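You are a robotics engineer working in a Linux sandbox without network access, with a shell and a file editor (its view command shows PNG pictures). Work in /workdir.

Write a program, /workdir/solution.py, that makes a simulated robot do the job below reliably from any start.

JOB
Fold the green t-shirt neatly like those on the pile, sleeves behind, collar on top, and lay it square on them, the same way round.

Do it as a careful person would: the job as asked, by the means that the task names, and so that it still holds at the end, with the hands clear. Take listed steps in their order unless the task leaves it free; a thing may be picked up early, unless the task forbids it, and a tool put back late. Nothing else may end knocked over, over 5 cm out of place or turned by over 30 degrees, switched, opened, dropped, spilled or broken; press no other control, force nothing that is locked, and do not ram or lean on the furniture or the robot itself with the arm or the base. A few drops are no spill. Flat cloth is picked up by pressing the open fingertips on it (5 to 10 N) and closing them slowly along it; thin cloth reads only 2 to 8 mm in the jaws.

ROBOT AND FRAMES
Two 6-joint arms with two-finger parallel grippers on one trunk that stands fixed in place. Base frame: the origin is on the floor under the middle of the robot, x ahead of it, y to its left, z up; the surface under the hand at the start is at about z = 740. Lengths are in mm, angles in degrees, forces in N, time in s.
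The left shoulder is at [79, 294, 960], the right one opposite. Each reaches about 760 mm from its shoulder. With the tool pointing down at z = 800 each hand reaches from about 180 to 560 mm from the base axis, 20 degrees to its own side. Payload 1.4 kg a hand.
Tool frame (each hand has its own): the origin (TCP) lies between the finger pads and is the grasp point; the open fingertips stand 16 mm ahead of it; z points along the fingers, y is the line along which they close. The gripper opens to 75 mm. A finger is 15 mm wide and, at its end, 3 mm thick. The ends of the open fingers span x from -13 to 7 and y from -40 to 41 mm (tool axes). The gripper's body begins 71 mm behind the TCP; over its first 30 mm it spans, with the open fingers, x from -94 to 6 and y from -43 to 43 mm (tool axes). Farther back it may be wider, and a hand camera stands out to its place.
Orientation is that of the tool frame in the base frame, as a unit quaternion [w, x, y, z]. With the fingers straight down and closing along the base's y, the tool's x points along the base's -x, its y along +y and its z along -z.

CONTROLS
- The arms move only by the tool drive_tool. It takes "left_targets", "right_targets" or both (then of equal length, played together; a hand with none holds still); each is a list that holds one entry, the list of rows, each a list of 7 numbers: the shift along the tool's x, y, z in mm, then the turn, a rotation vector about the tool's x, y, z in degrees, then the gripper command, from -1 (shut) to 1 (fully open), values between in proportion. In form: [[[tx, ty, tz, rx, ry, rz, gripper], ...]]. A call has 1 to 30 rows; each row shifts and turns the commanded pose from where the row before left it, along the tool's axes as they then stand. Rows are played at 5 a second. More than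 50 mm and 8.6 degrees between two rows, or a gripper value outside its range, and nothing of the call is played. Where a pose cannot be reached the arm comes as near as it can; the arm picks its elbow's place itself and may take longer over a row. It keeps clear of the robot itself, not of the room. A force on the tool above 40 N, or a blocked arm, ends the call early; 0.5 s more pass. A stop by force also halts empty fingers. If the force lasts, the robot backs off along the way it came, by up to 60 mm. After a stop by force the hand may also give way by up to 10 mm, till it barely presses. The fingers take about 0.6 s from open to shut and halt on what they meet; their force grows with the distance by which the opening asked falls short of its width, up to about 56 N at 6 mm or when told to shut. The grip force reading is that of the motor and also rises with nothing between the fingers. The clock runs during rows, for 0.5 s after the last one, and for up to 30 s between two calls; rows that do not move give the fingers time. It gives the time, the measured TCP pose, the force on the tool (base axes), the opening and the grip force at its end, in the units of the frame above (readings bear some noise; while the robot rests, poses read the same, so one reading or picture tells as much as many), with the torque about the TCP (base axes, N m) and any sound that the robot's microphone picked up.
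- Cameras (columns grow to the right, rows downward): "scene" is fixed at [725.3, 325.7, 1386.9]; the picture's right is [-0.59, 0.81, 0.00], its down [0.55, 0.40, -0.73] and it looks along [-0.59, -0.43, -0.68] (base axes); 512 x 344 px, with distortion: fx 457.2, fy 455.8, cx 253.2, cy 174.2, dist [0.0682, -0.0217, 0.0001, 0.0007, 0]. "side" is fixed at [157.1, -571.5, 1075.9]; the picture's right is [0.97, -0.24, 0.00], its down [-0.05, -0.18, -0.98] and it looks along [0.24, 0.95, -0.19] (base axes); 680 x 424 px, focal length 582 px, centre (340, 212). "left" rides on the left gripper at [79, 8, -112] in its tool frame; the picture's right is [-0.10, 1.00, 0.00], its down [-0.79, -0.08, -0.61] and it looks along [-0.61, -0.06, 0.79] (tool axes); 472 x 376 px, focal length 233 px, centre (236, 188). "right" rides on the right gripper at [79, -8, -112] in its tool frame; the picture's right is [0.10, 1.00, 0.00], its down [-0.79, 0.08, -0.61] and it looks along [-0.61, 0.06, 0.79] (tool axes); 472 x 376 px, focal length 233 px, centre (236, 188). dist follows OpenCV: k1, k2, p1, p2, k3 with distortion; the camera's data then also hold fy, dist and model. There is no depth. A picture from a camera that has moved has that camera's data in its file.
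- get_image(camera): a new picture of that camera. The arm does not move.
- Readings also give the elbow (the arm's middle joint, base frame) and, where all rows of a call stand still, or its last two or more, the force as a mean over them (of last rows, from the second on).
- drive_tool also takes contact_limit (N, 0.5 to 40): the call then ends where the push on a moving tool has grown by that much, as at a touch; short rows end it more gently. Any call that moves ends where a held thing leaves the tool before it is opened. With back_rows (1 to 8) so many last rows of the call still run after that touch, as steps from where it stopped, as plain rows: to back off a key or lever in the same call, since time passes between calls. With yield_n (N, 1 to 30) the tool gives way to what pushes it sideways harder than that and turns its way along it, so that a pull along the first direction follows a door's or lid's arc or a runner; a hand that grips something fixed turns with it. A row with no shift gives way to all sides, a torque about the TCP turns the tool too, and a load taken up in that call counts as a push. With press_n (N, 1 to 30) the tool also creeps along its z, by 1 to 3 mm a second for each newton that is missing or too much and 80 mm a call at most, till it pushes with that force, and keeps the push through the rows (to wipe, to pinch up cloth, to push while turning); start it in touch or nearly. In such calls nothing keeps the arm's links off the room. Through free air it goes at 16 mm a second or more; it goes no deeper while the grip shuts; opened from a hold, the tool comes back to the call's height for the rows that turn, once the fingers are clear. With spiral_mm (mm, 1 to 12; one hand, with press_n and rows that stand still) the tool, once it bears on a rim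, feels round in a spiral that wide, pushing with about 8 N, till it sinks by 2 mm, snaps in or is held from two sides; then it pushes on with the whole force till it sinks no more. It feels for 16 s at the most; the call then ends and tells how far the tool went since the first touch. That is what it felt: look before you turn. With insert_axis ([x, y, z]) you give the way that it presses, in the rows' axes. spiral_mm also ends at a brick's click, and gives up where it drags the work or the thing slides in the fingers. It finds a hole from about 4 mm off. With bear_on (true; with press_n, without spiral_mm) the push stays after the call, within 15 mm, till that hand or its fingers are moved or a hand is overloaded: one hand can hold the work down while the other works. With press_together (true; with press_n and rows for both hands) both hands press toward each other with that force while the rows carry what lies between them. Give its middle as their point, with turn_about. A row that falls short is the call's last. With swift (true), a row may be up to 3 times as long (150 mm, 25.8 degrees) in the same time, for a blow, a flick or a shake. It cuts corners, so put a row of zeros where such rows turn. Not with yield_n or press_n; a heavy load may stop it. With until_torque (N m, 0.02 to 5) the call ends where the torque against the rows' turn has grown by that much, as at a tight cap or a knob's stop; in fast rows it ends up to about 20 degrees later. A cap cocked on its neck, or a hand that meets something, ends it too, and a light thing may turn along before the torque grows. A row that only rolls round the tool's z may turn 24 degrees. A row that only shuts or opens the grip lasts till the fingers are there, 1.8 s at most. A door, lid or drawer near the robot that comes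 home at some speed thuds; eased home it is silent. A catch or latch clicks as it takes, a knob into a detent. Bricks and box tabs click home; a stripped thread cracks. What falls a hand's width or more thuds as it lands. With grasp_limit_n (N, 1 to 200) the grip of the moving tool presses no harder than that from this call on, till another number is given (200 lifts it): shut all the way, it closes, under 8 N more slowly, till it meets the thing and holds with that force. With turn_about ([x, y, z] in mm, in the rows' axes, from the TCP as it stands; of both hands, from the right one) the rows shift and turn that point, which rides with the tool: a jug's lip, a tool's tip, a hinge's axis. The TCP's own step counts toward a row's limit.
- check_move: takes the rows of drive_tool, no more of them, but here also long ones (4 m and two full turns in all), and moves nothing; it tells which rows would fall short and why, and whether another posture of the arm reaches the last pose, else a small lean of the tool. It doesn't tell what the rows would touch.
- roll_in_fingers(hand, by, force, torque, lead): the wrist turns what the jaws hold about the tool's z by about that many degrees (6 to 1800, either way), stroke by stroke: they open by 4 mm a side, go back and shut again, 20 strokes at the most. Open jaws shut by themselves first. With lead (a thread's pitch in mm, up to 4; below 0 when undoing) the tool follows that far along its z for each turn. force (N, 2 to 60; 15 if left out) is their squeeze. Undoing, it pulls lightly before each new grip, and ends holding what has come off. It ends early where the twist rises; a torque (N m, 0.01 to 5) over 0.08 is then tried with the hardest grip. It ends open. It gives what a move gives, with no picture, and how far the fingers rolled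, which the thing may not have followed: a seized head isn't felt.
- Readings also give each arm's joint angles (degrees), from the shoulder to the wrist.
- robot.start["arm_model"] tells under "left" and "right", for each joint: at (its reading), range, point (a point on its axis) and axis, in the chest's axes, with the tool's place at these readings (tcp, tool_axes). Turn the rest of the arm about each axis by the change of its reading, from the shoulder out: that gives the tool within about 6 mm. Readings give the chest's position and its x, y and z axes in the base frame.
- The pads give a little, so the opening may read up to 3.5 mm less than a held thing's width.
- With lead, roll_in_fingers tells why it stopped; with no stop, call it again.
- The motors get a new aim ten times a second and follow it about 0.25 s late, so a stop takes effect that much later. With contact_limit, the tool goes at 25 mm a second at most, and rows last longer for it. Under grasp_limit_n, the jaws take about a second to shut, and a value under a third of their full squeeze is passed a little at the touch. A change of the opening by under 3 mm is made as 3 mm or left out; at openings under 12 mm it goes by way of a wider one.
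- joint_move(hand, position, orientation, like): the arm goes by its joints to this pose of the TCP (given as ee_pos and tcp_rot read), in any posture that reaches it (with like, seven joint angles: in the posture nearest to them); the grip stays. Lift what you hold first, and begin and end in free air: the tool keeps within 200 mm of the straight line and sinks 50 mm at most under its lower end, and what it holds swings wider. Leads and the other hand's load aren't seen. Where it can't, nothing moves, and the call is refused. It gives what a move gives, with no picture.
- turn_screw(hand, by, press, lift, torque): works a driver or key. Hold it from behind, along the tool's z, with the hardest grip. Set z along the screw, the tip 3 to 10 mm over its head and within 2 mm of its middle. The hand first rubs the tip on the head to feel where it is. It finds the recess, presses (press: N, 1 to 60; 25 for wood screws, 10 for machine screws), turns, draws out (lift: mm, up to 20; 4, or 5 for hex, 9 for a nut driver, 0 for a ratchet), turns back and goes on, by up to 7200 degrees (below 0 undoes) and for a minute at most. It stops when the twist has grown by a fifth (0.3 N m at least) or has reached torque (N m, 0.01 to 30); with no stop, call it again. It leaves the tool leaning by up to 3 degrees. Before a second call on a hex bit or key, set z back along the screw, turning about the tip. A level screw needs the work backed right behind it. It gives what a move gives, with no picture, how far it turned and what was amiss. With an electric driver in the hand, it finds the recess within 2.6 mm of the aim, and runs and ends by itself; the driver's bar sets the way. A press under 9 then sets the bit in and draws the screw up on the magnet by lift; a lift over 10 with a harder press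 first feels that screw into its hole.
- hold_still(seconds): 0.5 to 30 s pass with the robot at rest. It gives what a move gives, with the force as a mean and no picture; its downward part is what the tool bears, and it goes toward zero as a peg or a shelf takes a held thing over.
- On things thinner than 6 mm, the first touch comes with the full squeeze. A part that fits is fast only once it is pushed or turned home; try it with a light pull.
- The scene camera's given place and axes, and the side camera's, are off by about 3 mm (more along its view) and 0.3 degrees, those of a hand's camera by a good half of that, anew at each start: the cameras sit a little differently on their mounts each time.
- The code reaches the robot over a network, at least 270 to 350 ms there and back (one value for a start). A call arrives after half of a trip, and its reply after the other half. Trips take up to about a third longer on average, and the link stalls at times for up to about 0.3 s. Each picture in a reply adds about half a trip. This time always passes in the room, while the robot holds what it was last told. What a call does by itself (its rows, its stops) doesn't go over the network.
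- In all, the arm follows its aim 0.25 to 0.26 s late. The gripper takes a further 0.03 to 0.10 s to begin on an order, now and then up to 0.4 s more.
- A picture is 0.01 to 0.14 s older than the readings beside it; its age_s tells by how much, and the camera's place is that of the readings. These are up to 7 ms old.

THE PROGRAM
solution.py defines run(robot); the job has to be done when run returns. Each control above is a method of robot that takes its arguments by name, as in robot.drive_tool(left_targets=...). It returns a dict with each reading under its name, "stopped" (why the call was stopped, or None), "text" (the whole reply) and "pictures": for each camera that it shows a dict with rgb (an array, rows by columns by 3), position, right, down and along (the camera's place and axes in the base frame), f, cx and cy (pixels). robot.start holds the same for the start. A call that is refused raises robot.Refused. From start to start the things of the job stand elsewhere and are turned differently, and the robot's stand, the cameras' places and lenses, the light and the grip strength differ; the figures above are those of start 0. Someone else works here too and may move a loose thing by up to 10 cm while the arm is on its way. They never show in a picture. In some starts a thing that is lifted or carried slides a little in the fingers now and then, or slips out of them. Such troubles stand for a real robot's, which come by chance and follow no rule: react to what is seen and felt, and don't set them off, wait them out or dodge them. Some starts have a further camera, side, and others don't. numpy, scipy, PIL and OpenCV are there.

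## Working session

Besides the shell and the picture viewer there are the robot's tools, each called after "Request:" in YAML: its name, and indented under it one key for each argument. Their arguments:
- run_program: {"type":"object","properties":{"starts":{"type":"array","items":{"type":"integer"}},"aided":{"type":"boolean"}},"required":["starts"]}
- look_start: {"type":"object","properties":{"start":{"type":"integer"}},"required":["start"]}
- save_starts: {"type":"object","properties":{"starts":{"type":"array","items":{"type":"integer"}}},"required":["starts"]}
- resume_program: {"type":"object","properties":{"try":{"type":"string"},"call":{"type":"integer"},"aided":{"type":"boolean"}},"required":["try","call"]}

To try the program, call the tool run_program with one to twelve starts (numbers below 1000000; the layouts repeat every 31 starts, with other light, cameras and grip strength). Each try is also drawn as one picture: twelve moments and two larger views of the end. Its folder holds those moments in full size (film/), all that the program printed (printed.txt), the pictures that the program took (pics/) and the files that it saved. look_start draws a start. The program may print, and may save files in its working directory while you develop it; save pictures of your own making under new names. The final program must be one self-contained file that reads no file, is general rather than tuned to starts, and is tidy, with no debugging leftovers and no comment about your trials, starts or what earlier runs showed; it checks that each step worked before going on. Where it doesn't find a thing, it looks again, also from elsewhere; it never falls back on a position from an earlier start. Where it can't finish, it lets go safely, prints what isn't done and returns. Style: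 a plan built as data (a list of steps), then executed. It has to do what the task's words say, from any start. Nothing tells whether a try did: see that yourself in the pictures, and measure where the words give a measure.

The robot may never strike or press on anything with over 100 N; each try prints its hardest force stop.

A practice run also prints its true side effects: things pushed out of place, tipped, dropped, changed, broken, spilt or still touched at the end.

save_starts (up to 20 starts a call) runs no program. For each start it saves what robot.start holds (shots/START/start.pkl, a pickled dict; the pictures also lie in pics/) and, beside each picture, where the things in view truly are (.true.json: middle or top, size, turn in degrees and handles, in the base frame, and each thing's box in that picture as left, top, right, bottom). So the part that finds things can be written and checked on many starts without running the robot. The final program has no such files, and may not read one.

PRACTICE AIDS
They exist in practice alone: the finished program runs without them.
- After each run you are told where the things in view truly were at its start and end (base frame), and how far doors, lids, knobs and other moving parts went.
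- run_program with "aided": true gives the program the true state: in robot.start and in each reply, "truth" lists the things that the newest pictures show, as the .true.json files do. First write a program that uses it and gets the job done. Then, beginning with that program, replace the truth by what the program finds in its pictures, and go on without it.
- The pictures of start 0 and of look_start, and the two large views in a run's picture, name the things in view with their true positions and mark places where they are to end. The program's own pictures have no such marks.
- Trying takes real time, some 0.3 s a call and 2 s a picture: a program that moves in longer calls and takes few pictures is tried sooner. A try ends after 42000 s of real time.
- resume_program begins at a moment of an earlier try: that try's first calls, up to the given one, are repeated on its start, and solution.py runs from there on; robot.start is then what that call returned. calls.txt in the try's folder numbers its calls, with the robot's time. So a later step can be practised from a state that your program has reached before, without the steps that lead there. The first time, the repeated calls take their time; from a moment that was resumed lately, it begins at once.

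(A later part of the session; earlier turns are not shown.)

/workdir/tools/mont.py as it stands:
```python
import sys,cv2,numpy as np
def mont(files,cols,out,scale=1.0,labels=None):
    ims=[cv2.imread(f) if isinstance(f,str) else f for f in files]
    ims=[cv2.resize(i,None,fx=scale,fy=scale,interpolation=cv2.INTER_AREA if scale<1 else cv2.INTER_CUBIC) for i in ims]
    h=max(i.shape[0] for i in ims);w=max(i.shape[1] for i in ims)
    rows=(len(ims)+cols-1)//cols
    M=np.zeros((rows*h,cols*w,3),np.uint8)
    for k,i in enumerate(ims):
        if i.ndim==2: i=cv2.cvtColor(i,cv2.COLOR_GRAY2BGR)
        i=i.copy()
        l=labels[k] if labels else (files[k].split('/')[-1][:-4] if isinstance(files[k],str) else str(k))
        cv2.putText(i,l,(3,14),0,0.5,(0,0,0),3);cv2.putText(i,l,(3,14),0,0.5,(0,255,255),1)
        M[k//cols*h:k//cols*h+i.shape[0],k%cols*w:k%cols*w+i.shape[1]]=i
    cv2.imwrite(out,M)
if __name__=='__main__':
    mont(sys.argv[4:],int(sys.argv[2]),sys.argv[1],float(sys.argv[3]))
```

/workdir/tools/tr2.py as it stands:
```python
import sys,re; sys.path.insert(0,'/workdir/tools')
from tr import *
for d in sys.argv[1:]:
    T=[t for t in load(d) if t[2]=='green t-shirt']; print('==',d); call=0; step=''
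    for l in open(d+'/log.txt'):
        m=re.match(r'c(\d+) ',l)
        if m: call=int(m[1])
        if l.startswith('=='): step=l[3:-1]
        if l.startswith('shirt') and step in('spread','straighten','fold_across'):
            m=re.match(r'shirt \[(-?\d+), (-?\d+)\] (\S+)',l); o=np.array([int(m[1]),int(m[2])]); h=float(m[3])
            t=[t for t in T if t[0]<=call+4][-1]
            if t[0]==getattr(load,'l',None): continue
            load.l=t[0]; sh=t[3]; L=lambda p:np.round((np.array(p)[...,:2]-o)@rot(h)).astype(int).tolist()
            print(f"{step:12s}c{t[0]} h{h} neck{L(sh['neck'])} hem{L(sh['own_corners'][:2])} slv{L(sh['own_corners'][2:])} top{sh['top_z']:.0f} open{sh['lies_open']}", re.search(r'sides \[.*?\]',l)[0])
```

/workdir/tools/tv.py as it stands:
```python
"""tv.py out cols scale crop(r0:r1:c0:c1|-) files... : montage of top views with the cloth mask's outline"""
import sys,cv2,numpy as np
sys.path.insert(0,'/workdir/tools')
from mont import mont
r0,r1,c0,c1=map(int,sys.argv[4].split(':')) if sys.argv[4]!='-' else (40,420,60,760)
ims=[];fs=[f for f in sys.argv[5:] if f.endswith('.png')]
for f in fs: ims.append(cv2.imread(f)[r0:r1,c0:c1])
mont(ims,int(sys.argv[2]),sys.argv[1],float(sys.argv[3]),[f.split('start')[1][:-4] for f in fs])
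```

Request:
run_program:
  starts: [578,573,566,577,584,570,582,561]
  aided: true

```text
start 578: the program ran to its end; ended at 435 s after 301 calls; force stops 1, the hardest at 40 N; side effects: none; picture: runs/037_start578/film.png
truly, at the start (base frame, mm): green t-shirt middle [355.0, 61.0, 761.0], its own corners (two of the hem, then the upper outer ends) [[212.0, 91.0, 741.0], [369.0, 81.0, 745.0], [233.0, 16.0, 744.0], [232.0, 195.0, 741.0]], the middle of its top edge [417.0, 163.0, 741.0], 24% lying open; folded green t-shirt middle [462.0, -502.0, 769.0], turned -92.0 degrees; folded green t-shirt middle [467.0, -502.0, 749.0], turned -95.0 degrees
truly, at the end (base frame, mm): green t-shirt middle [447.0, -507.0, 790.0], its own corners (two of the hem, then the upper outer ends) [[576.0, -468.0, 781.0], [550.0, -628.0, 793.0], [490.0, -509.0, 794.0], [510.0, -522.0, 780.0]], the middle of its top edge [630.0, -518.0, 781.0], 31% lying open; folded green t-shirt middle [472.0, -502.0, 769.0], turned -92.0 degrees; folded green t-shirt middle [477.0, -503.0, 749.0], turned -95.0 degrees
span 521; span 446; staging [470, -180] -10.0; span 282; stack [463, -191] -9 L356 W312 neck-7 fill0.96; c238 stopped in row 4 (right hand): the force on the tool passed its limit ; home [8, -9] 1

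start 573: the program ran to its end; ended at 399 s after 279 calls; force stops 1, the hardest at 40 N; side effects: none; picture: runs/037_start573/film.png
truly, at the start (base frame, mm): green t-shirt middle [364.0, 48.0, 761.0], its own corners (two of the hem, then the upper outer ends) [[223.0, 83.0, 741.0], [380.0, 66.0, 745.0], [241.0, 7.0, 744.0], [247.0, 186.0, 741.0]], the middle of its top edge [430.0, 147.0, 741.0], 24% lying open; folded green t-shirt middle [477.0, -406.0, 769.0], turned -78.0 degrees; folded green t-shirt middle [479.0, -395.0, 749.0], turned -81.0 degrees
truly, at the end (base frame, mm): green t-shirt middle [460.0, -394.0, 789.0], its own corners (two of the hem, then the upper outer ends) [[588.0, -347.0, 781.0], [595.0, -462.0, 780.0], [480.0, -367.0, 784.0], [507.0, -419.0, 780.0]], the middle of its top edge [656.0, -411.0, 781.0], 31% lying open; folded green t-shirt middle [492.0, -389.0, 769.0], turned -90.0 degrees; folded green t-shirt middle [497.0, -384.0, 749.0], turned -93.0 degrees
span 541; span 416; staging [450, -180] -10.0; span 296; stack [446, -186] -8 L370 W309 neck-12 fill0.96; c260 stopped in row 6 (right hand): the force on the tool passed its limit ; home [10, 12] -13

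start 566: the program ran to its end; ended at 479 s after 325 calls; force stops 1, the hardest at 40 N; side effects: none; picture: runs/037_start566/film.png
truly, at the start (base frame, mm): green t-shirt middle [389.0, -13.0, 761.0], its own corners (two of the hem, then the upper outer ends) [[249.0, 29.0, 741.0], [405.0, 5.0, 745.0], [264.0, -48.0, 744.0], [279.0, 131.0, 741.0]], the middle of its top edge [460.0, 82.0, 741.0], 24% lying open
truly, at the end (base frame, mm): green t-shirt middle [448.0, -520.0, 793.0], its own corners (two of the hem, then the upper outer ends) [[560.0, -464.0, 781.0], [572.0, -583.0, 788.0], [486.0, -485.0, 785.0], [502.0, -539.0, 780.0]], the middle of its top edge [623.0, -446.0, 781.0], 29% lying open; folded green t-shirt middle [459.0, -517.0, 769.0], turned -70.0 degrees; folded green t-shirt middle [459.0, -519.0, 749.0], turned -72.0 degrees
span 525; span 384; staging [450, -160] -10.0; span 282; stack [467, -165] -8 L361 W291 neck8 fill0.96; c240 stopped in row 2 (right hand): the force on the tool passed its limit ; home [0, -4] 4

start 577: the program ran to its end; ended at 465 s after 324 calls; force stops 0; side effects: none; picture: runs/037_start577/film.png
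truly, at the start (base frame, mm): green t-shirt middle [390.0, 89.0, 761.0], its own corners (two of the hem, then the upper outer ends) [[299.0, 203.0, 741.0], [413.0, 95.0, 745.0], [267.0, 132.0, 744.0], [380.0, 270.0, 741.0]], the middle of its top edge [502.0, 128.0, 741.0], 24% lying open; folded green t-shirt middle [379.0, -349.0, 769.0], turned -88.0 degrees; folded green t-shirt middle [384.0, -344.0, 749.0], turned -90.0 degrees
truly, at the end (base frame, mm): green t-shirt middle [377.0, -344.0, 791.0], its own corners (two of the hem, then the upper outer ends) [[518.0, -321.0, 781.0], [492.0, -455.0, 787.0], [423.0, -351.0, 795.0], [412.0, -364.0, 780.0]], the middle of its top edge [558.0, -348.0, 781.0], 31% lying open; folded green t-shirt middle [407.0, -342.0, 749.0], turned -95.0 degrees
span 542; span 444; staging [440, -150] -10.0; span 287; stack [420, -159] -13 L356 W304 neck7 fill0.96; home [20, 1] -5

start 584: the program ran to its end; ended at 569 s after 415 calls; force stops 3, the hardest at 40 N; side effects: none; picture: runs/037_start584/film.png
truly, at the start (base frame, mm): green t-shirt middle [483.0, -79.0, 761.0], its own corners (two of the hem, then the upper outer ends) [[385.0, 29.0, 741.0], [506.0, -73.0, 745.0], [358.0, -44.0, 744.0], [463.0, 101.0, 741.0]], the middle of its top edge [593.0, -34.0, 741.0], 24% lying open
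truly, at the end (base frame, mm): green t-shirt middle [444.0, -632.0, 790.0], its own corners (two of the hem, then the upper outer ends) [[581.0, -578.0, 781.0], [563.0, -706.0, 780.0], [472.0, -611.0, 788.0], [504.0, -648.0, 780.0]], the middle of its top edge [628.0, -647.0, 781.0], 31% lying open; folded green t-shirt middle [464.0, -627.0, 749.0], turned -91.0 degrees
span 546; span 431; staging [470, -190] -10.0; span 279; stack [492, -187] -10 L357 W312 neck-17 fill0.96; c242 stopped in row 4 (left hand): the force on the tool passed its limit a; c286 stopped in row 4 (right hand): the force on the tool passed its limit ; c308 stopped in row 4 (right hand): the force on the tool passed its limit ; home [0, -8] 2

start 570: the program ran to its end; ended at 408 s after 334 calls; force stops 0; side effects: tee pile was pushed out of place; tee pile was pushed out of place; picture: runs/037_start570/film.png
truly, at the start (base frame, mm): green t-shirt middle [407.0, 17.0, 761.0], its own corners (two of the hem, then the upper outer ends) [[277.0, 84.0, 741.0], [426.0, 32.0, 745.0], [278.0, 6.0, 744.0], [324.0, 179.0, 741.0]], the middle of its top edge [494.0, 99.0, 741.0], 24% lying open
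truly, at the end (base frame, mm): green t-shirt middle [575.0, -464.0, 776.0], its own corners (two of the hem, then the upper outer ends) [[697.0, -508.0, 747.0], [667.0, -539.0, 744.0], [600.0, -579.0, 741.0], [659.0, -419.0, 741.0]], the middle of its top edge [695.0, -520.0, 757.0], 15% lying open; folded green t-shirt middle [514.0, -262.0, 749.0], turned -105.0 degrees; folded green t-shirt middle [517.0, -191.0, 769.0], turned -100.0 degrees
Not done: fold the sides and sleeves behind, onto the pile (the shirt does not lie square on the pile).
Not done: put the pile back in its place; take the hands away (the pile stands off its place).
w 1 (row ; c186 right hand out of reach, approached as far as the arm can: row 3 (row ; see_stack Again the shirt does not lie square on the pile; see_stack Again the shirt does not lie square on the pile; see_stack Again the shirt does not lie square on the pile; see_home Again the pile stands off its place; see_home Again the pile stands off its place; see_home Again the pile stands off its place; home [11, 200] 96

start 582: the program ran to its end; ended at 414 s after 301 calls; force stops 0; side effects: none; picture: runs/037_start582/film.png
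truly, at the start (base frame, mm): green t-shirt middle [347.0, 154.0, 761.0], its own corners (two of the hem, then the upper outer ends) [[214.0, 213.0, 741.0], [365.0, 170.0, 745.0], [219.0, 135.0, 744.0], [255.0, 311.0, 741.0]], the middle of its top edge [429.0, 240.0, 741.0], 24% lying open; folded green t-shirt middle [443.0, -401.0, 769.0], turned -106.0 degrees; folded green t-shirt middle [446.0, -391.0, 749.0], turned -108.0 degrees
truly, at the end (base frame, mm): green t-shirt middle [422.0, -397.0, 792.0], its own corners (two of the hem, then the upper outer ends) [[550.0, -419.0, 781.0], [516.0, -556.0, 783.0], [477.0, -407.0, 793.0], [465.0, -440.0, 780.0]], the middle of its top edge [595.0, -440.0, 781.0], 30% lying open; folded green t-shirt middle [448.0, -404.0, 769.0], turned -106.0 degrees; folded green t-shirt middle [450.0, -394.0, 749.0], turned -109.0 degrees
span 536; span 423; staging [480, -170] -10.0; span 285; stack [463, -183] -8 L351 W302 neck12 fill0.96; home [-2, -7] -1

start 561: the program ran to its end; ended at 484 s after 349 calls; force stops 2, the hardest at 40 N; side effects: none; picture: runs/037_start561/film.png
truly, at the start (base frame, mm): green t-shirt middle [458.0, 9.0, 761.0], its own corners (two of the hem, then the upper outer ends) [[336.0, 90.0, 741.0], [479.0, 22.0, 745.0], [328.0, 12.0, 744.0], [394.0, 179.0, 741.0]], the middle of its top edge [553.0, 80.0, 741.0], 24% lying open; folded green t-shirt middle [451.0, -436.0, 769.0], turned -76.0 degrees; folded green t-shirt middle [452.0, -428.0, 749.0], turned -79.0 degrees
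truly, at the end (base frame, mm): green t-shirt middle [431.0, -441.0, 791.0], its own corners (two of the hem, then the upper outer ends) [[551.0, -390.0, 787.0], [569.0, -479.0, 780.0], [460.0, -415.0, 795.0], [494.0, -448.0, 780.0]], the middle of its top edge [615.0, -381.0, 781.0], 31% lying open; folded green t-shirt middle [451.0, -437.0, 769.0], turned -75.0 degrees; folded green t-shirt middle [452.0, -428.0, 749.0], turned -78.0 degrees
span 527; span 437; staging [440, -200] -10.0; span 277; stack [439, -200] -9 L368 W300 neck9 fill0.96; c264 stopped in row 3 (right hand): the force on the tool passed its limit ; c308 stopped in row 10 (right hand): the force on the tool passed its limit; home [2, -3] 3
```

```bash
cd /workdir; python3 tools/tr.py runs/037_*; python3 tools/tr2.py runs/037_*; cat tools/tr.py; ls runs/037_start578
```

```text
== runs/037_start561 home ([451.0, -436.0], 14.0)
c213  hi [465.0, -201.0] -8 lo[4, 1]-3 | box[[-185, -135], [133, -143], [155, 142], [-186, 135]] 318x286 rot-1 top832 neck[171, 11] hem[[107, 19], [101, -72]] slv[[13, 19], [37, -22]]
c246  hi [458.0, -313.0] -5 lo[4, -4]-3 | box[[-185, -137], [134, -143], [155, 142], [-185, 136]] 319x286 rot-1 top832 neck[172, 11] hem[[108, 19], [102, -71]] slv[[13, 19], [38, -22]]
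c290  hi [447.0, -377.0] -15 lo[1, 9]-2 | box[[-184, -136], [135, -143], [155, 143], [-185, 136]] 319x287 rot-1 top832 neck[172, 11] hem[[108, 20], [102, -71]] slv[[14, 19], [38, -22]]
c312  hi [444.0, -413.0] 4 lo[3, 7]-2 | box[[-184, -141], [134, -143], [154, 143], [-186, 135]] 318x287 rot-0 top830 neck[172, 11] hem[[108, 20], [101, -71]] slv[[13, 19], [38, -22]]
c334  hi [451.0, -437.0] 15 lo[3, 8]-3 | box[[-183, -142], [136, -143], [155, 143], [-185, 136]] 319x287 rot-0 top830 neck[173, 12] hem[[109, 20], [103, -71]] slv[[14, 19], [39, -22]]
== runs/037_start566 home ([472.0, -517.0], 18.0)
c186  hi [471.0, -163.0] -10 lo[4, 3]-3 | box[[-173, -137], [142, -143], [163, 136], [-153, 117]] 315x280 rot-1 top845 neck[179, 11] hem[[113, 15], [84, -101]] slv[[37, 21], [33, -36]]
c222  hi [452.0, -314.0] -6 lo[4, -4]-2 | box[[-173, -138], [142, -142], [163, 137], [-153, 118]] 315x280 rot-1 top845 neck[179, 11] hem[[113, 16], [84, -100]] slv[[36, 21], [33, -36]]
c266  hi [446.0, -421.0] 0 lo[5, 1]-2 | box[[-174, -136], [141, -143], [163, 136], [-152, 119]] 315x280 rot-1 top845 neck[179, 11] hem[[113, 16], [84, -100]] slv[[36, 21], [33, -35]]
c288  hi [453.0, -496.0] 12 lo[4, 7]-2 | box[[-173, -136], [142, -142], [163, 137], [-152, 120]] 315x280 rot-1 top844 neck[178, 12] hem[[114, 17], [84, -100]] slv[[36, 22], [34, -35]]
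c310  hi [459.0, -517.0] 20 lo[-1, -2]-2 | box[[-174, -136], [141, -143], [163, 135], [-152, 120]] 315x279 rot-1 top844 neck[178, 11] hem[[113, 15], [84, -101]] slv[[36, 21], [33, -35]]
== runs/037_start570 home ([495.0, -427.0], -17.0)
c187  hi [517.0, -191.0] -10 lo[9, -70]-5 | box[[-23, -182], [-38, -342], [225, -335], [271, -240]] 161x263 rot-95 top844 neck[232, -293] hem[[232, -281], [208, -317]] slv[[149, -368], [179, -200]]
== runs/037_start573 home ([477.0, -406.0], 12.0)
c187  hi [474.0, -183.0] -6 lo[5, -1]-3 | box[[-197, -132], [141, -143], [142, 126], [-179, 154]] 338x269 rot-2 top826 neck[164, -23] hem[[97, 41], [104, -73]] slv[[-11, 23], [16, -29]]
c220  hi [491.0, -311.0] 10 lo[4, 16]-3 | box[[-198, -134], [140, -144], [133, 135], [-179, 154]] 338x279 rot-2 top826 neck[164, -24] hem[[97, 41], [104, -73]] slv[[-12, 22], [15, -29]]
c242  hi [491.0, -311.0] 10 lo[-8, -38]-25 | box[[-246, -98], [65, -230], [160, 32], [-125, 163]] 338x279 rot-23 top826 neck[131, -127] hem[[91, -41], [57, -151]] slv[[-16, -20], [-10, -78]]
c264  hi [491.0, -311.0] 10 lo[-7, -73]-13 | box[[-232, -179], [101, -242], [141, 33], [-163, 105]] 339x278 rot-11 top825 neck[145, -127] hem[[89, -52], [76, -167]] slv[[-21, -53], [-3, -109]]
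c278  hi [492.0, -389.0] 0 lo[5, 5]-3 | box[[-198, -138], [141, -143], [132, 135], [-180, 153]] 339x278 rot-1 top825 neck[164, -22] hem[[96, 42], [103, -73]] slv[[-12, 22], [15, -30]]
== runs/037_start577 home ([379.0, -349.0], 2.0)
c234  hi [427.0, -158.0] -12 lo[3, 7]-2 | box[[-168, -152], [134, -140], [143, 145], [-185, 149]] 302x285 rot2 top833 neck[156, 1] hem[[115, 26], [96, -109]] slv[[21, -10], [12, -22]]
c265  hi [412.0, -233.0] -17 lo[-1, 12]-2 | box[[-177, -144], [133, -139], [143, 146], [-185, 150]] 310x285 rot1 top833 neck[155, 1] hem[[115, 26], [96, -109]] slv[[22, -9], [11, -22]]
c287  hi [412.0, -233.0] -17 lo[16, -73]+8 | box[[-128, -252], [168, -187], [127, 95], [-196, 42]] 303x285 rot12 top834 neck[165, -45] hem[[120, -27], [125, -164]] slv[[34, -78], [26, -93]]
c320  hi [402.0, -341.0] -3 lo[5, -1]-2 | box[[-168, -153], [134, -140], [142, 146], [-185, 149]] 302x286 rot2 top834 neck[156, 1] hem[[115, 26], [96, -109]] slv[[21, -9], [11, -22]]
== runs/037_start578 home ([462.0, -502.0], -2.0)
c187  hi [482.0, -190.0] -10 lo[3, 4]-2 | box[[-167, -155], [138, -147], [141, 159], [-191, 141]] 305x306 rot2 top826 neck[159, -8] hem[[103, 39], [83, -121]] slv[[18, -5], [40, -17]]
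c220  hi [476.0, -342.0] -2 lo[4, 0]-2 | box[[-168, -156], [136, -148], [139, 158], [-191, 142]] 304x306 rot2 top825 neck[158, -8] hem[[102, 39], [83, -122]] slv[[17, -5], [39, -18]]
c242  hi [476.0, -344.0] -1 lo[5, 1]-3 | box[[-169, -154], [135, -150], [140, 156], [-189, 145]] 304x306 rot1 top825 neck[158, -10] hem[[102, 38], [82, -123]] slv[[17, -6], [38, -18]]
c264  hi [474.0, -446.0] -2 lo[5, 0]-2 | box[[-172, -153], [136, -148], [140, 158], [-190, 143]] 308x306 rot1 top825 neck[158, -8] hem[[102, 39], [83, -122]] slv[[17, -5], [39, -18]]
c286  hi [472.0, -502.0] -2 lo[5, -1]-3 | box[[-173, -151], [135, -150], [142, 156], [-188, 146]] 308x306 rot0 top825 neck[158, -10] hem[[103, 38], [82, -123]] slv[[18, -6], [39, -19]]
== runs/037_start582 home ([443.0, -401.0], -16.0)
c209  hi [486.0, -185.0] -7 lo[5, 0]-2 | box[[-179, -134], [133, -149], [139, 144], [-176, 129]] 312x293 rot-3 top832 neck[151, 7] hem[[102, 16], [109, -126]] slv[[29, 6], [27, -30]]
c242  hi [479.0, -274.0] -7 lo[4, -1]-3 | box[[-180, -131], [131, -151], [142, 142], [-173, 133]] 312x293 rot-4 top832 neck[151, 5] hem[[102, 14], [107, -127]] slv[[29, 5], [27, -30]]
c264  hi [462.0, -359.0] -15 lo[1, 9]-3 | box[[-181, -131], [132, -151], [141, 142], [-173, 133]] 314x293 rot-4 top832 neck[151, 6] hem[[102, 14], [107, -127]] slv[[29, 5], [27, -30]]
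c286  hi [448.0, -404.0] -16 lo[-1, 10]-3 | box[[-182, -131], [131, -151], [141, 141], [-173, 133]] 314x292 rot-4 top832 neck[151, 6] hem[[102, 14], [107, -127]] slv[[29, 5], [26, -30]]
== runs/037_start584 home ([469.0, -631.0], 0.0)
c210  hi [496.0, -182.0] -10 lo[3, 4]-3 | box[[-167, -145], [151, -144], [155, 157], [-175, 154]] 318x301 rot0 top834 neck[169, -13] hem[[121, 56], [104, -72]] slv[[12, 23], [45, -14]]
c246  hi [496.0, -182.0] -10 lo[3, 4]-3 | box[[-167, -145], [151, -144], [155, 157], [-175, 154]] 318x301 rot0 top834 neck[169, -13] hem[[121, 56], [104, -72]] slv[[12, 23], [45, -14]]
c268  hi [492.0, -304.0] -2 lo[5, 0]-3 | box[[-169, -144], [150, -146], [154, 157], [-174, 156]] 319x303 rot-0 top835 neck[169, -14] hem[[121, 54], [104, -73]] slv[[12, 22], [45, -15]]
c290  hi [492.0, -305.0] -2 lo[5, 0]-3 | box[[-169, -143], [150, -145], [154, 158], [-174, 157]] 319x303 rot-0 top835 neck[169, -13] hem[[121, 55], [104, -72]] slv[[12, 23], [45, -14]]
c334  hi [466.0, -444.0] -19 lo[-1, 12]-3 | box[[-168, -144], [150, -145], [154, 159], [-174, 157]] 318x304 rot-0 top835 neck[169, -13] hem[[122, 56], [103, -72]] slv[[12, 23], [45, -14]]
c356  hi [459.0, -531.0] 7 lo[3, 10]-3 | box[[-170, -144], [150, -145], [153, 158], [-175, 156]] 320x303 rot-0 top835 neck[169, -14] hem[[121, 56], [103, -73]] slv[[12, 23], [45, -15]]
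c378  hi [462.0, -571.0] -6 lo[3, 0]-1 | box[[-169, -145], [151, -144], [154, 157], [-175, 156]] 320x301 rot0 top835 neck[168, -12] hem[[121, 56], [103, -73]] slv[[12, 22], [45, -14]]
c400  hi [460.0, -633.0] 0 lo[4, 6]-1 | box[[-170, -144], [150, -146], [155, 156], [-174, 157]] 320x302 rot-0 top835 neck[168, -14] hem[[121, 55], [103, -73]] slv[[12, 22], [44, -15]]
== runs/037_start561
spread      c88 h-93.5 neck[101, 30] hem[[-400, 199], [-411, -178]] slv[[76, -189], [88, 107]] top791 open0.68 sides [230.0, 195.0]
straighten  c109 h-86.0 neck[112, 33] hem[[-405, 219], [-414, -200]] slv[[79, -207], [93, 112]] top790 open0.72 sides [236.0, 204.0]
fold_across c143 h-21.8 neck[269, 0] hem[[202, 238], [179, -181]] slv[[168, -218], [132, 281]] top783 open0.5 sides [235.0, 239.0]
== runs/037_start566
spread      c65 h-91.1 neck[134, 18] hem[[-383, 202], [-413, -177]] slv[[95, -195], [99, 175]] top796 open0.7 sides [228.0, 189.0]
straighten  c86 h-83.1 neck[161, 14] hem[[-381, 216], [-415, -196]] slv[[93, -237], [101, 180]] top797 open0.75 sides [230.0, 188.0]
fold_across c118 h-23.8 neck[275, -1] hem[[153, 212], [179, -204]] slv[[147, -194], [138, 210]] top794 open0.45 sides [232.0, 195.0]
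== runs/037_start570
spread      c65 h-92.6 neck[59, 18] hem[[-394, 180], [-405, -179]] slv[[92, -205], [108, 107]] top791 open0.66 sides [232.0, 192.0]
straighten  c86 h-84.6 neck[64, 19] hem[[-398, 208], [-413, -213]] slv[[92, -242], [117, 112]] top786 open0.74 sides [240.0, 211.0]
fold_across c119 h-22.4 neck[268, -23] hem[[216, 212], [170, -231]] slv[[167, -246], [159, 291]] top796 open0.48 sides [248.0, 227.0]
== runs/037_start573
spread      c65 h-96.2 neck[247, 5] hem[[-361, 169], [-395, -185]] slv[[109, -231], [112, 125]] top776 open0.79 sides [234.0, 220.0]
straighten  c86 h-85.2 neck[252, 7] hem[[-384, 184], [-406, -213]] slv[[95, -234], [120, 136]] top776 open0.83 sides [219.0, 235.0]
fold_across c118 h-16.3 neck[253, -34] hem[[210, 208], [184, -197]] slv[[117, -262], [152, 264]] top782 open0.48 sides [234.0, 223.0]
== runs/037_start577
spread      c112 h-91.1 neck[174, -4] hem[[-400, 200], [-409, -182]] slv[[109, -258], [99, 105]] top787 open0.75 sides [239.0, 200.0]
straighten  c133 h-87.4 neck[178, -3] hem[[-418, 235], [-416, -210]] slv[[104, -264], [108, 148]] top773 open0.84 sides [240.0, 232.0]
fold_across c166 h-22.0 neck[241, -9] hem[[223, 227], [156, -216]] slv[[111, -250], [103, 293]] top780 open0.48 sides [235.0, 249.0]
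== runs/037_start578
spread      c65 h-92.3 neck[54, 19] hem[[-398, 231], [-416, -198]] slv[[68, -184], [109, 123]] top790 open0.7 sides [242.0, 194.0]
straighten  c86 h-86.3 neck[57, 20] hem[[-407, 252], [-417, -217]] slv[[71, -191], [121, 144]] top785 open0.79 sides [242.0, 234.0]
fold_across c119 h-22.0 neck[251, -11] hem[[208, 249], [177, -144]] slv[[129, -247], [156, 287]] top773 open0.51 sides [242.0, 243.0]
== runs/037_start582
spread      c88 h-89.7 neck[143, -2] hem[[-417, 236], [-413, -189]] slv[[113, -235], [102, 95]] top781 open0.76 sides [234.0, 209.0]
straighten  c109 h-83.4 neck[183, 0] hem[[-421, 233], [-423, -203]] slv[[108, -273], [118, 108]] top774 open0.85 sides [240.0, 225.0]
fold_across c141 h-23.2 neck[252, 6] hem[[204, 258], [209, -144]] slv[[143, -237], [161, 284]] top775 open0.5 sides [239.0, 247.0]
== runs/037_start584
spread      c88 h-91.4 neck[211, 14] hem[[-397, 174], [-410, -168]] slv[[102, -241], [107, 93]] top780 open0.77 sides [230.0, 213.0]
straighten  c109 h-84.8 neck[226, 17] hem[[-411, 216], [-418, -193]] slv[[96, -257], [114, 100]] top779 open0.84 sides [235.0, 223.0]
fold_across c142 h-20.3 neck[246, -7] hem[[191, 221], [195, -214]] slv[[119, -258], [124, 232]] top783 open0.48 sides [236.0, 140.0]
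import sys,ast,numpy as np,glob
np.set_printoptions(linewidth=220,suppress=True)
def load(d): return [ast.literal_eval(l) for l in open(d+'/truth.txt')]
def rot(a): c,s=np.cos(np.radians(a)),np.sin(np.radians(a)); return np.array([[c,-s],[s,c]])
def rel(cur,tag):
    lo,hi,sh=cur['folded green t-shirt37'],cur['folded green t-shirt38'],cur['green t-shirt']
    h=hi['yaw']+90; L=lambda p:np.round((np.array(p)[...,:2]-hi['centre'][:2])@rot(h)).astype(int)
    c=L(sh['corners']); c=c[np.argsort(np.arctan2(c[:,1],c[:,0]))]   # back-right, front-right, front-left, back-left
    e=np.linalg.norm(c-np.roll(c,-1,0),axis=1)
    print(f"{tag:5s} hi {hi['centre'][:2]} {h:.0f} lo{L(lo['centre']).tolist()}{lo['yaw']-hi['yaw']:+.0f} | box{c.tolist()} {e[0]:.0f}x{e[1]:.0f} rot{np.degrees(np.arctan2(*(c[1]-c[0])[::-1])):.0f} top{sh['top_z']:.0f} neck{L(sh['neck']).tolist()} hem{L(sh['own_corners'][:2]).tolist()} slv{L(sh['own_corners'][2:]).tolist()}")
if __name__=='__main__':
  for d in sys.argv[1:]:
    T=load(d); cur={}; print('==',d, 'home',[(t[3]['centre'][:2],t[3]['yaw']+90) for t in T if t[2].endswith('38')][0])
    for i,t in enumerate(T):
        cur[t[2]]=t[3]
        if t[1] in('fold_sides','return_pile','let_go') and (i+1==len(T) or T[i+1][0]>t[0]+12 or T[i+1][1]!=t[1]) and cur['green t-shirt']['centre'][2]>775 and cur['green t-shirt']['top_z']<860: rel(cur,'c%d'%t[0])
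calls.txt
film
film.png
insp_a_L.png
insp_a_R.png
log.txt
pics
printed.txt
rig.pkl
snap060_spread_scene.png
snap114_fold_across_scene.png
snap176_fold_sides_scene.png
snap177_fold_sides_side.png
snap179_fold_sides_scene.png
snap180_fold_sides_side.png
snap182_fold_sides_scene.png
snap183_fold_sides_side.png
solution.py
step1.pkl
step2.pkl
step3.pkl
step4.pkl
step5.pkl
step6.pkl
step7.pkl
step8.pkl
top00_calibrate.npz
top00_calibrate.png
top01_spread.npz
top01_spread.png
top02_straighten.npz
top02_straighten.png
top03_fold_across.npz
top03_fold_across.png
top04_fetch_pile.npz
top04_fetch_pile.png
top05_fold_sides.npz
top05_fold_sides.png
top06_return_pile.npz
top06_return_pile.png
top07_return_pile.npz
top07_return_pile.png
top08_return_pile.npz
top08_return_pile.png
top09_return_pile.npz
top09_return_pile.png
truth.txt
```

View /workdir/runs/037_start578/film.png

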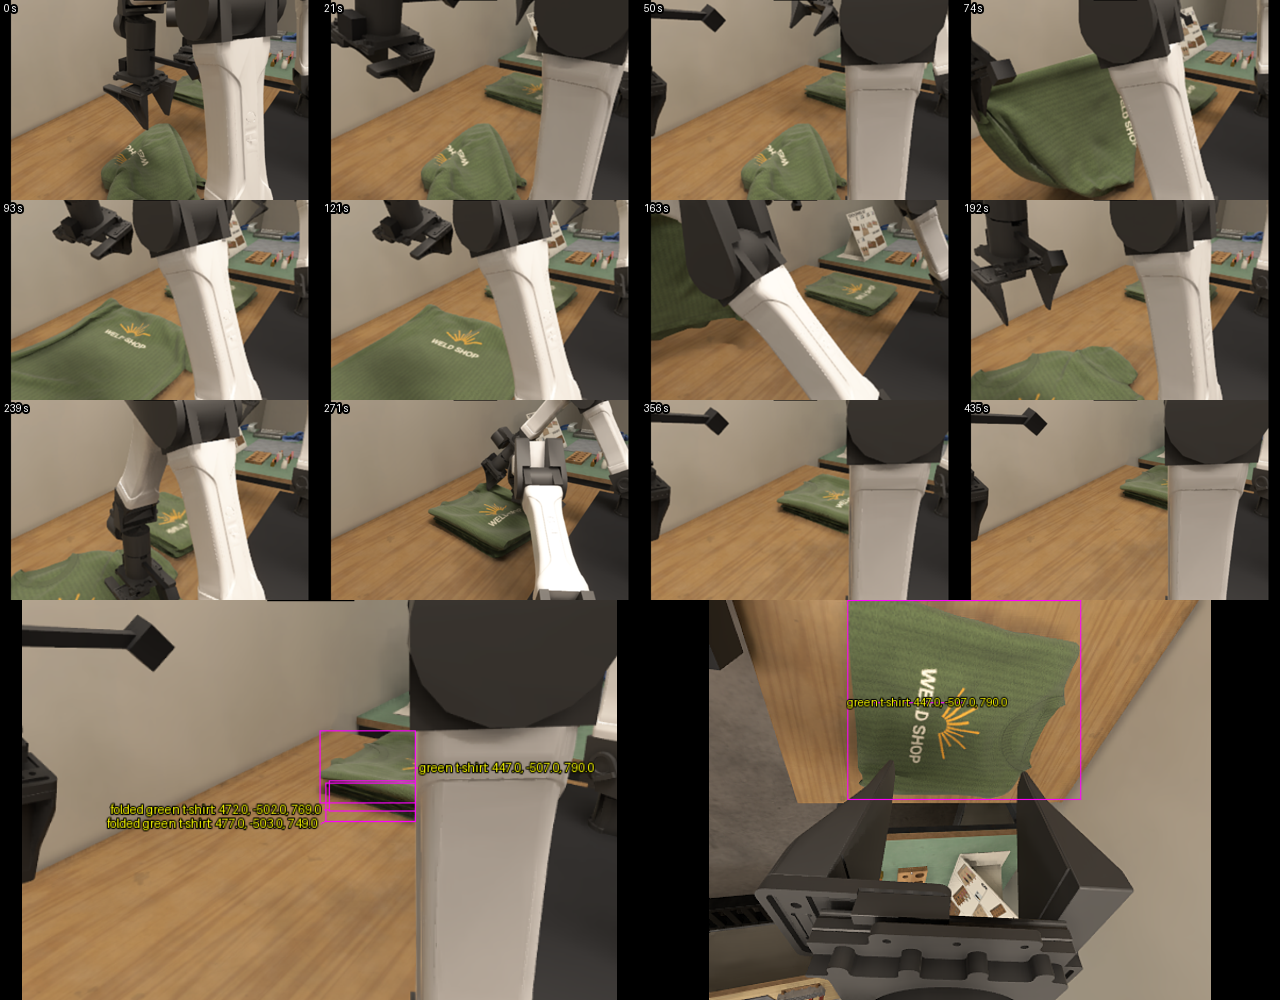

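```bash
cd /workdir; python3 tools/tv.py v/m.png 4 1.6 130:370:370:610 runs/037_*/top*_fold_sides.png; python3 - <<'E'
import cv2,glob,numpy as np
fs=sorted(glob.glob('/workdir/runs/037_*/insp_a_*.png'))
ims=[]
for f in fs:
    im=cv2.imread(f)[0:300]; cv2.putText(im,f.split('start')[1],(5,15),0,.5,(0,255,255),1); ims.append(im)
while len(ims)%4: ims.append(ims[0]*0)
cv2.imwrite('/workdir/v/m2.png',np.vstack([np.hstack(ims[i:i+4]) for i in range(0,len(ims),4)]))
E
```

```text
(no output)
```

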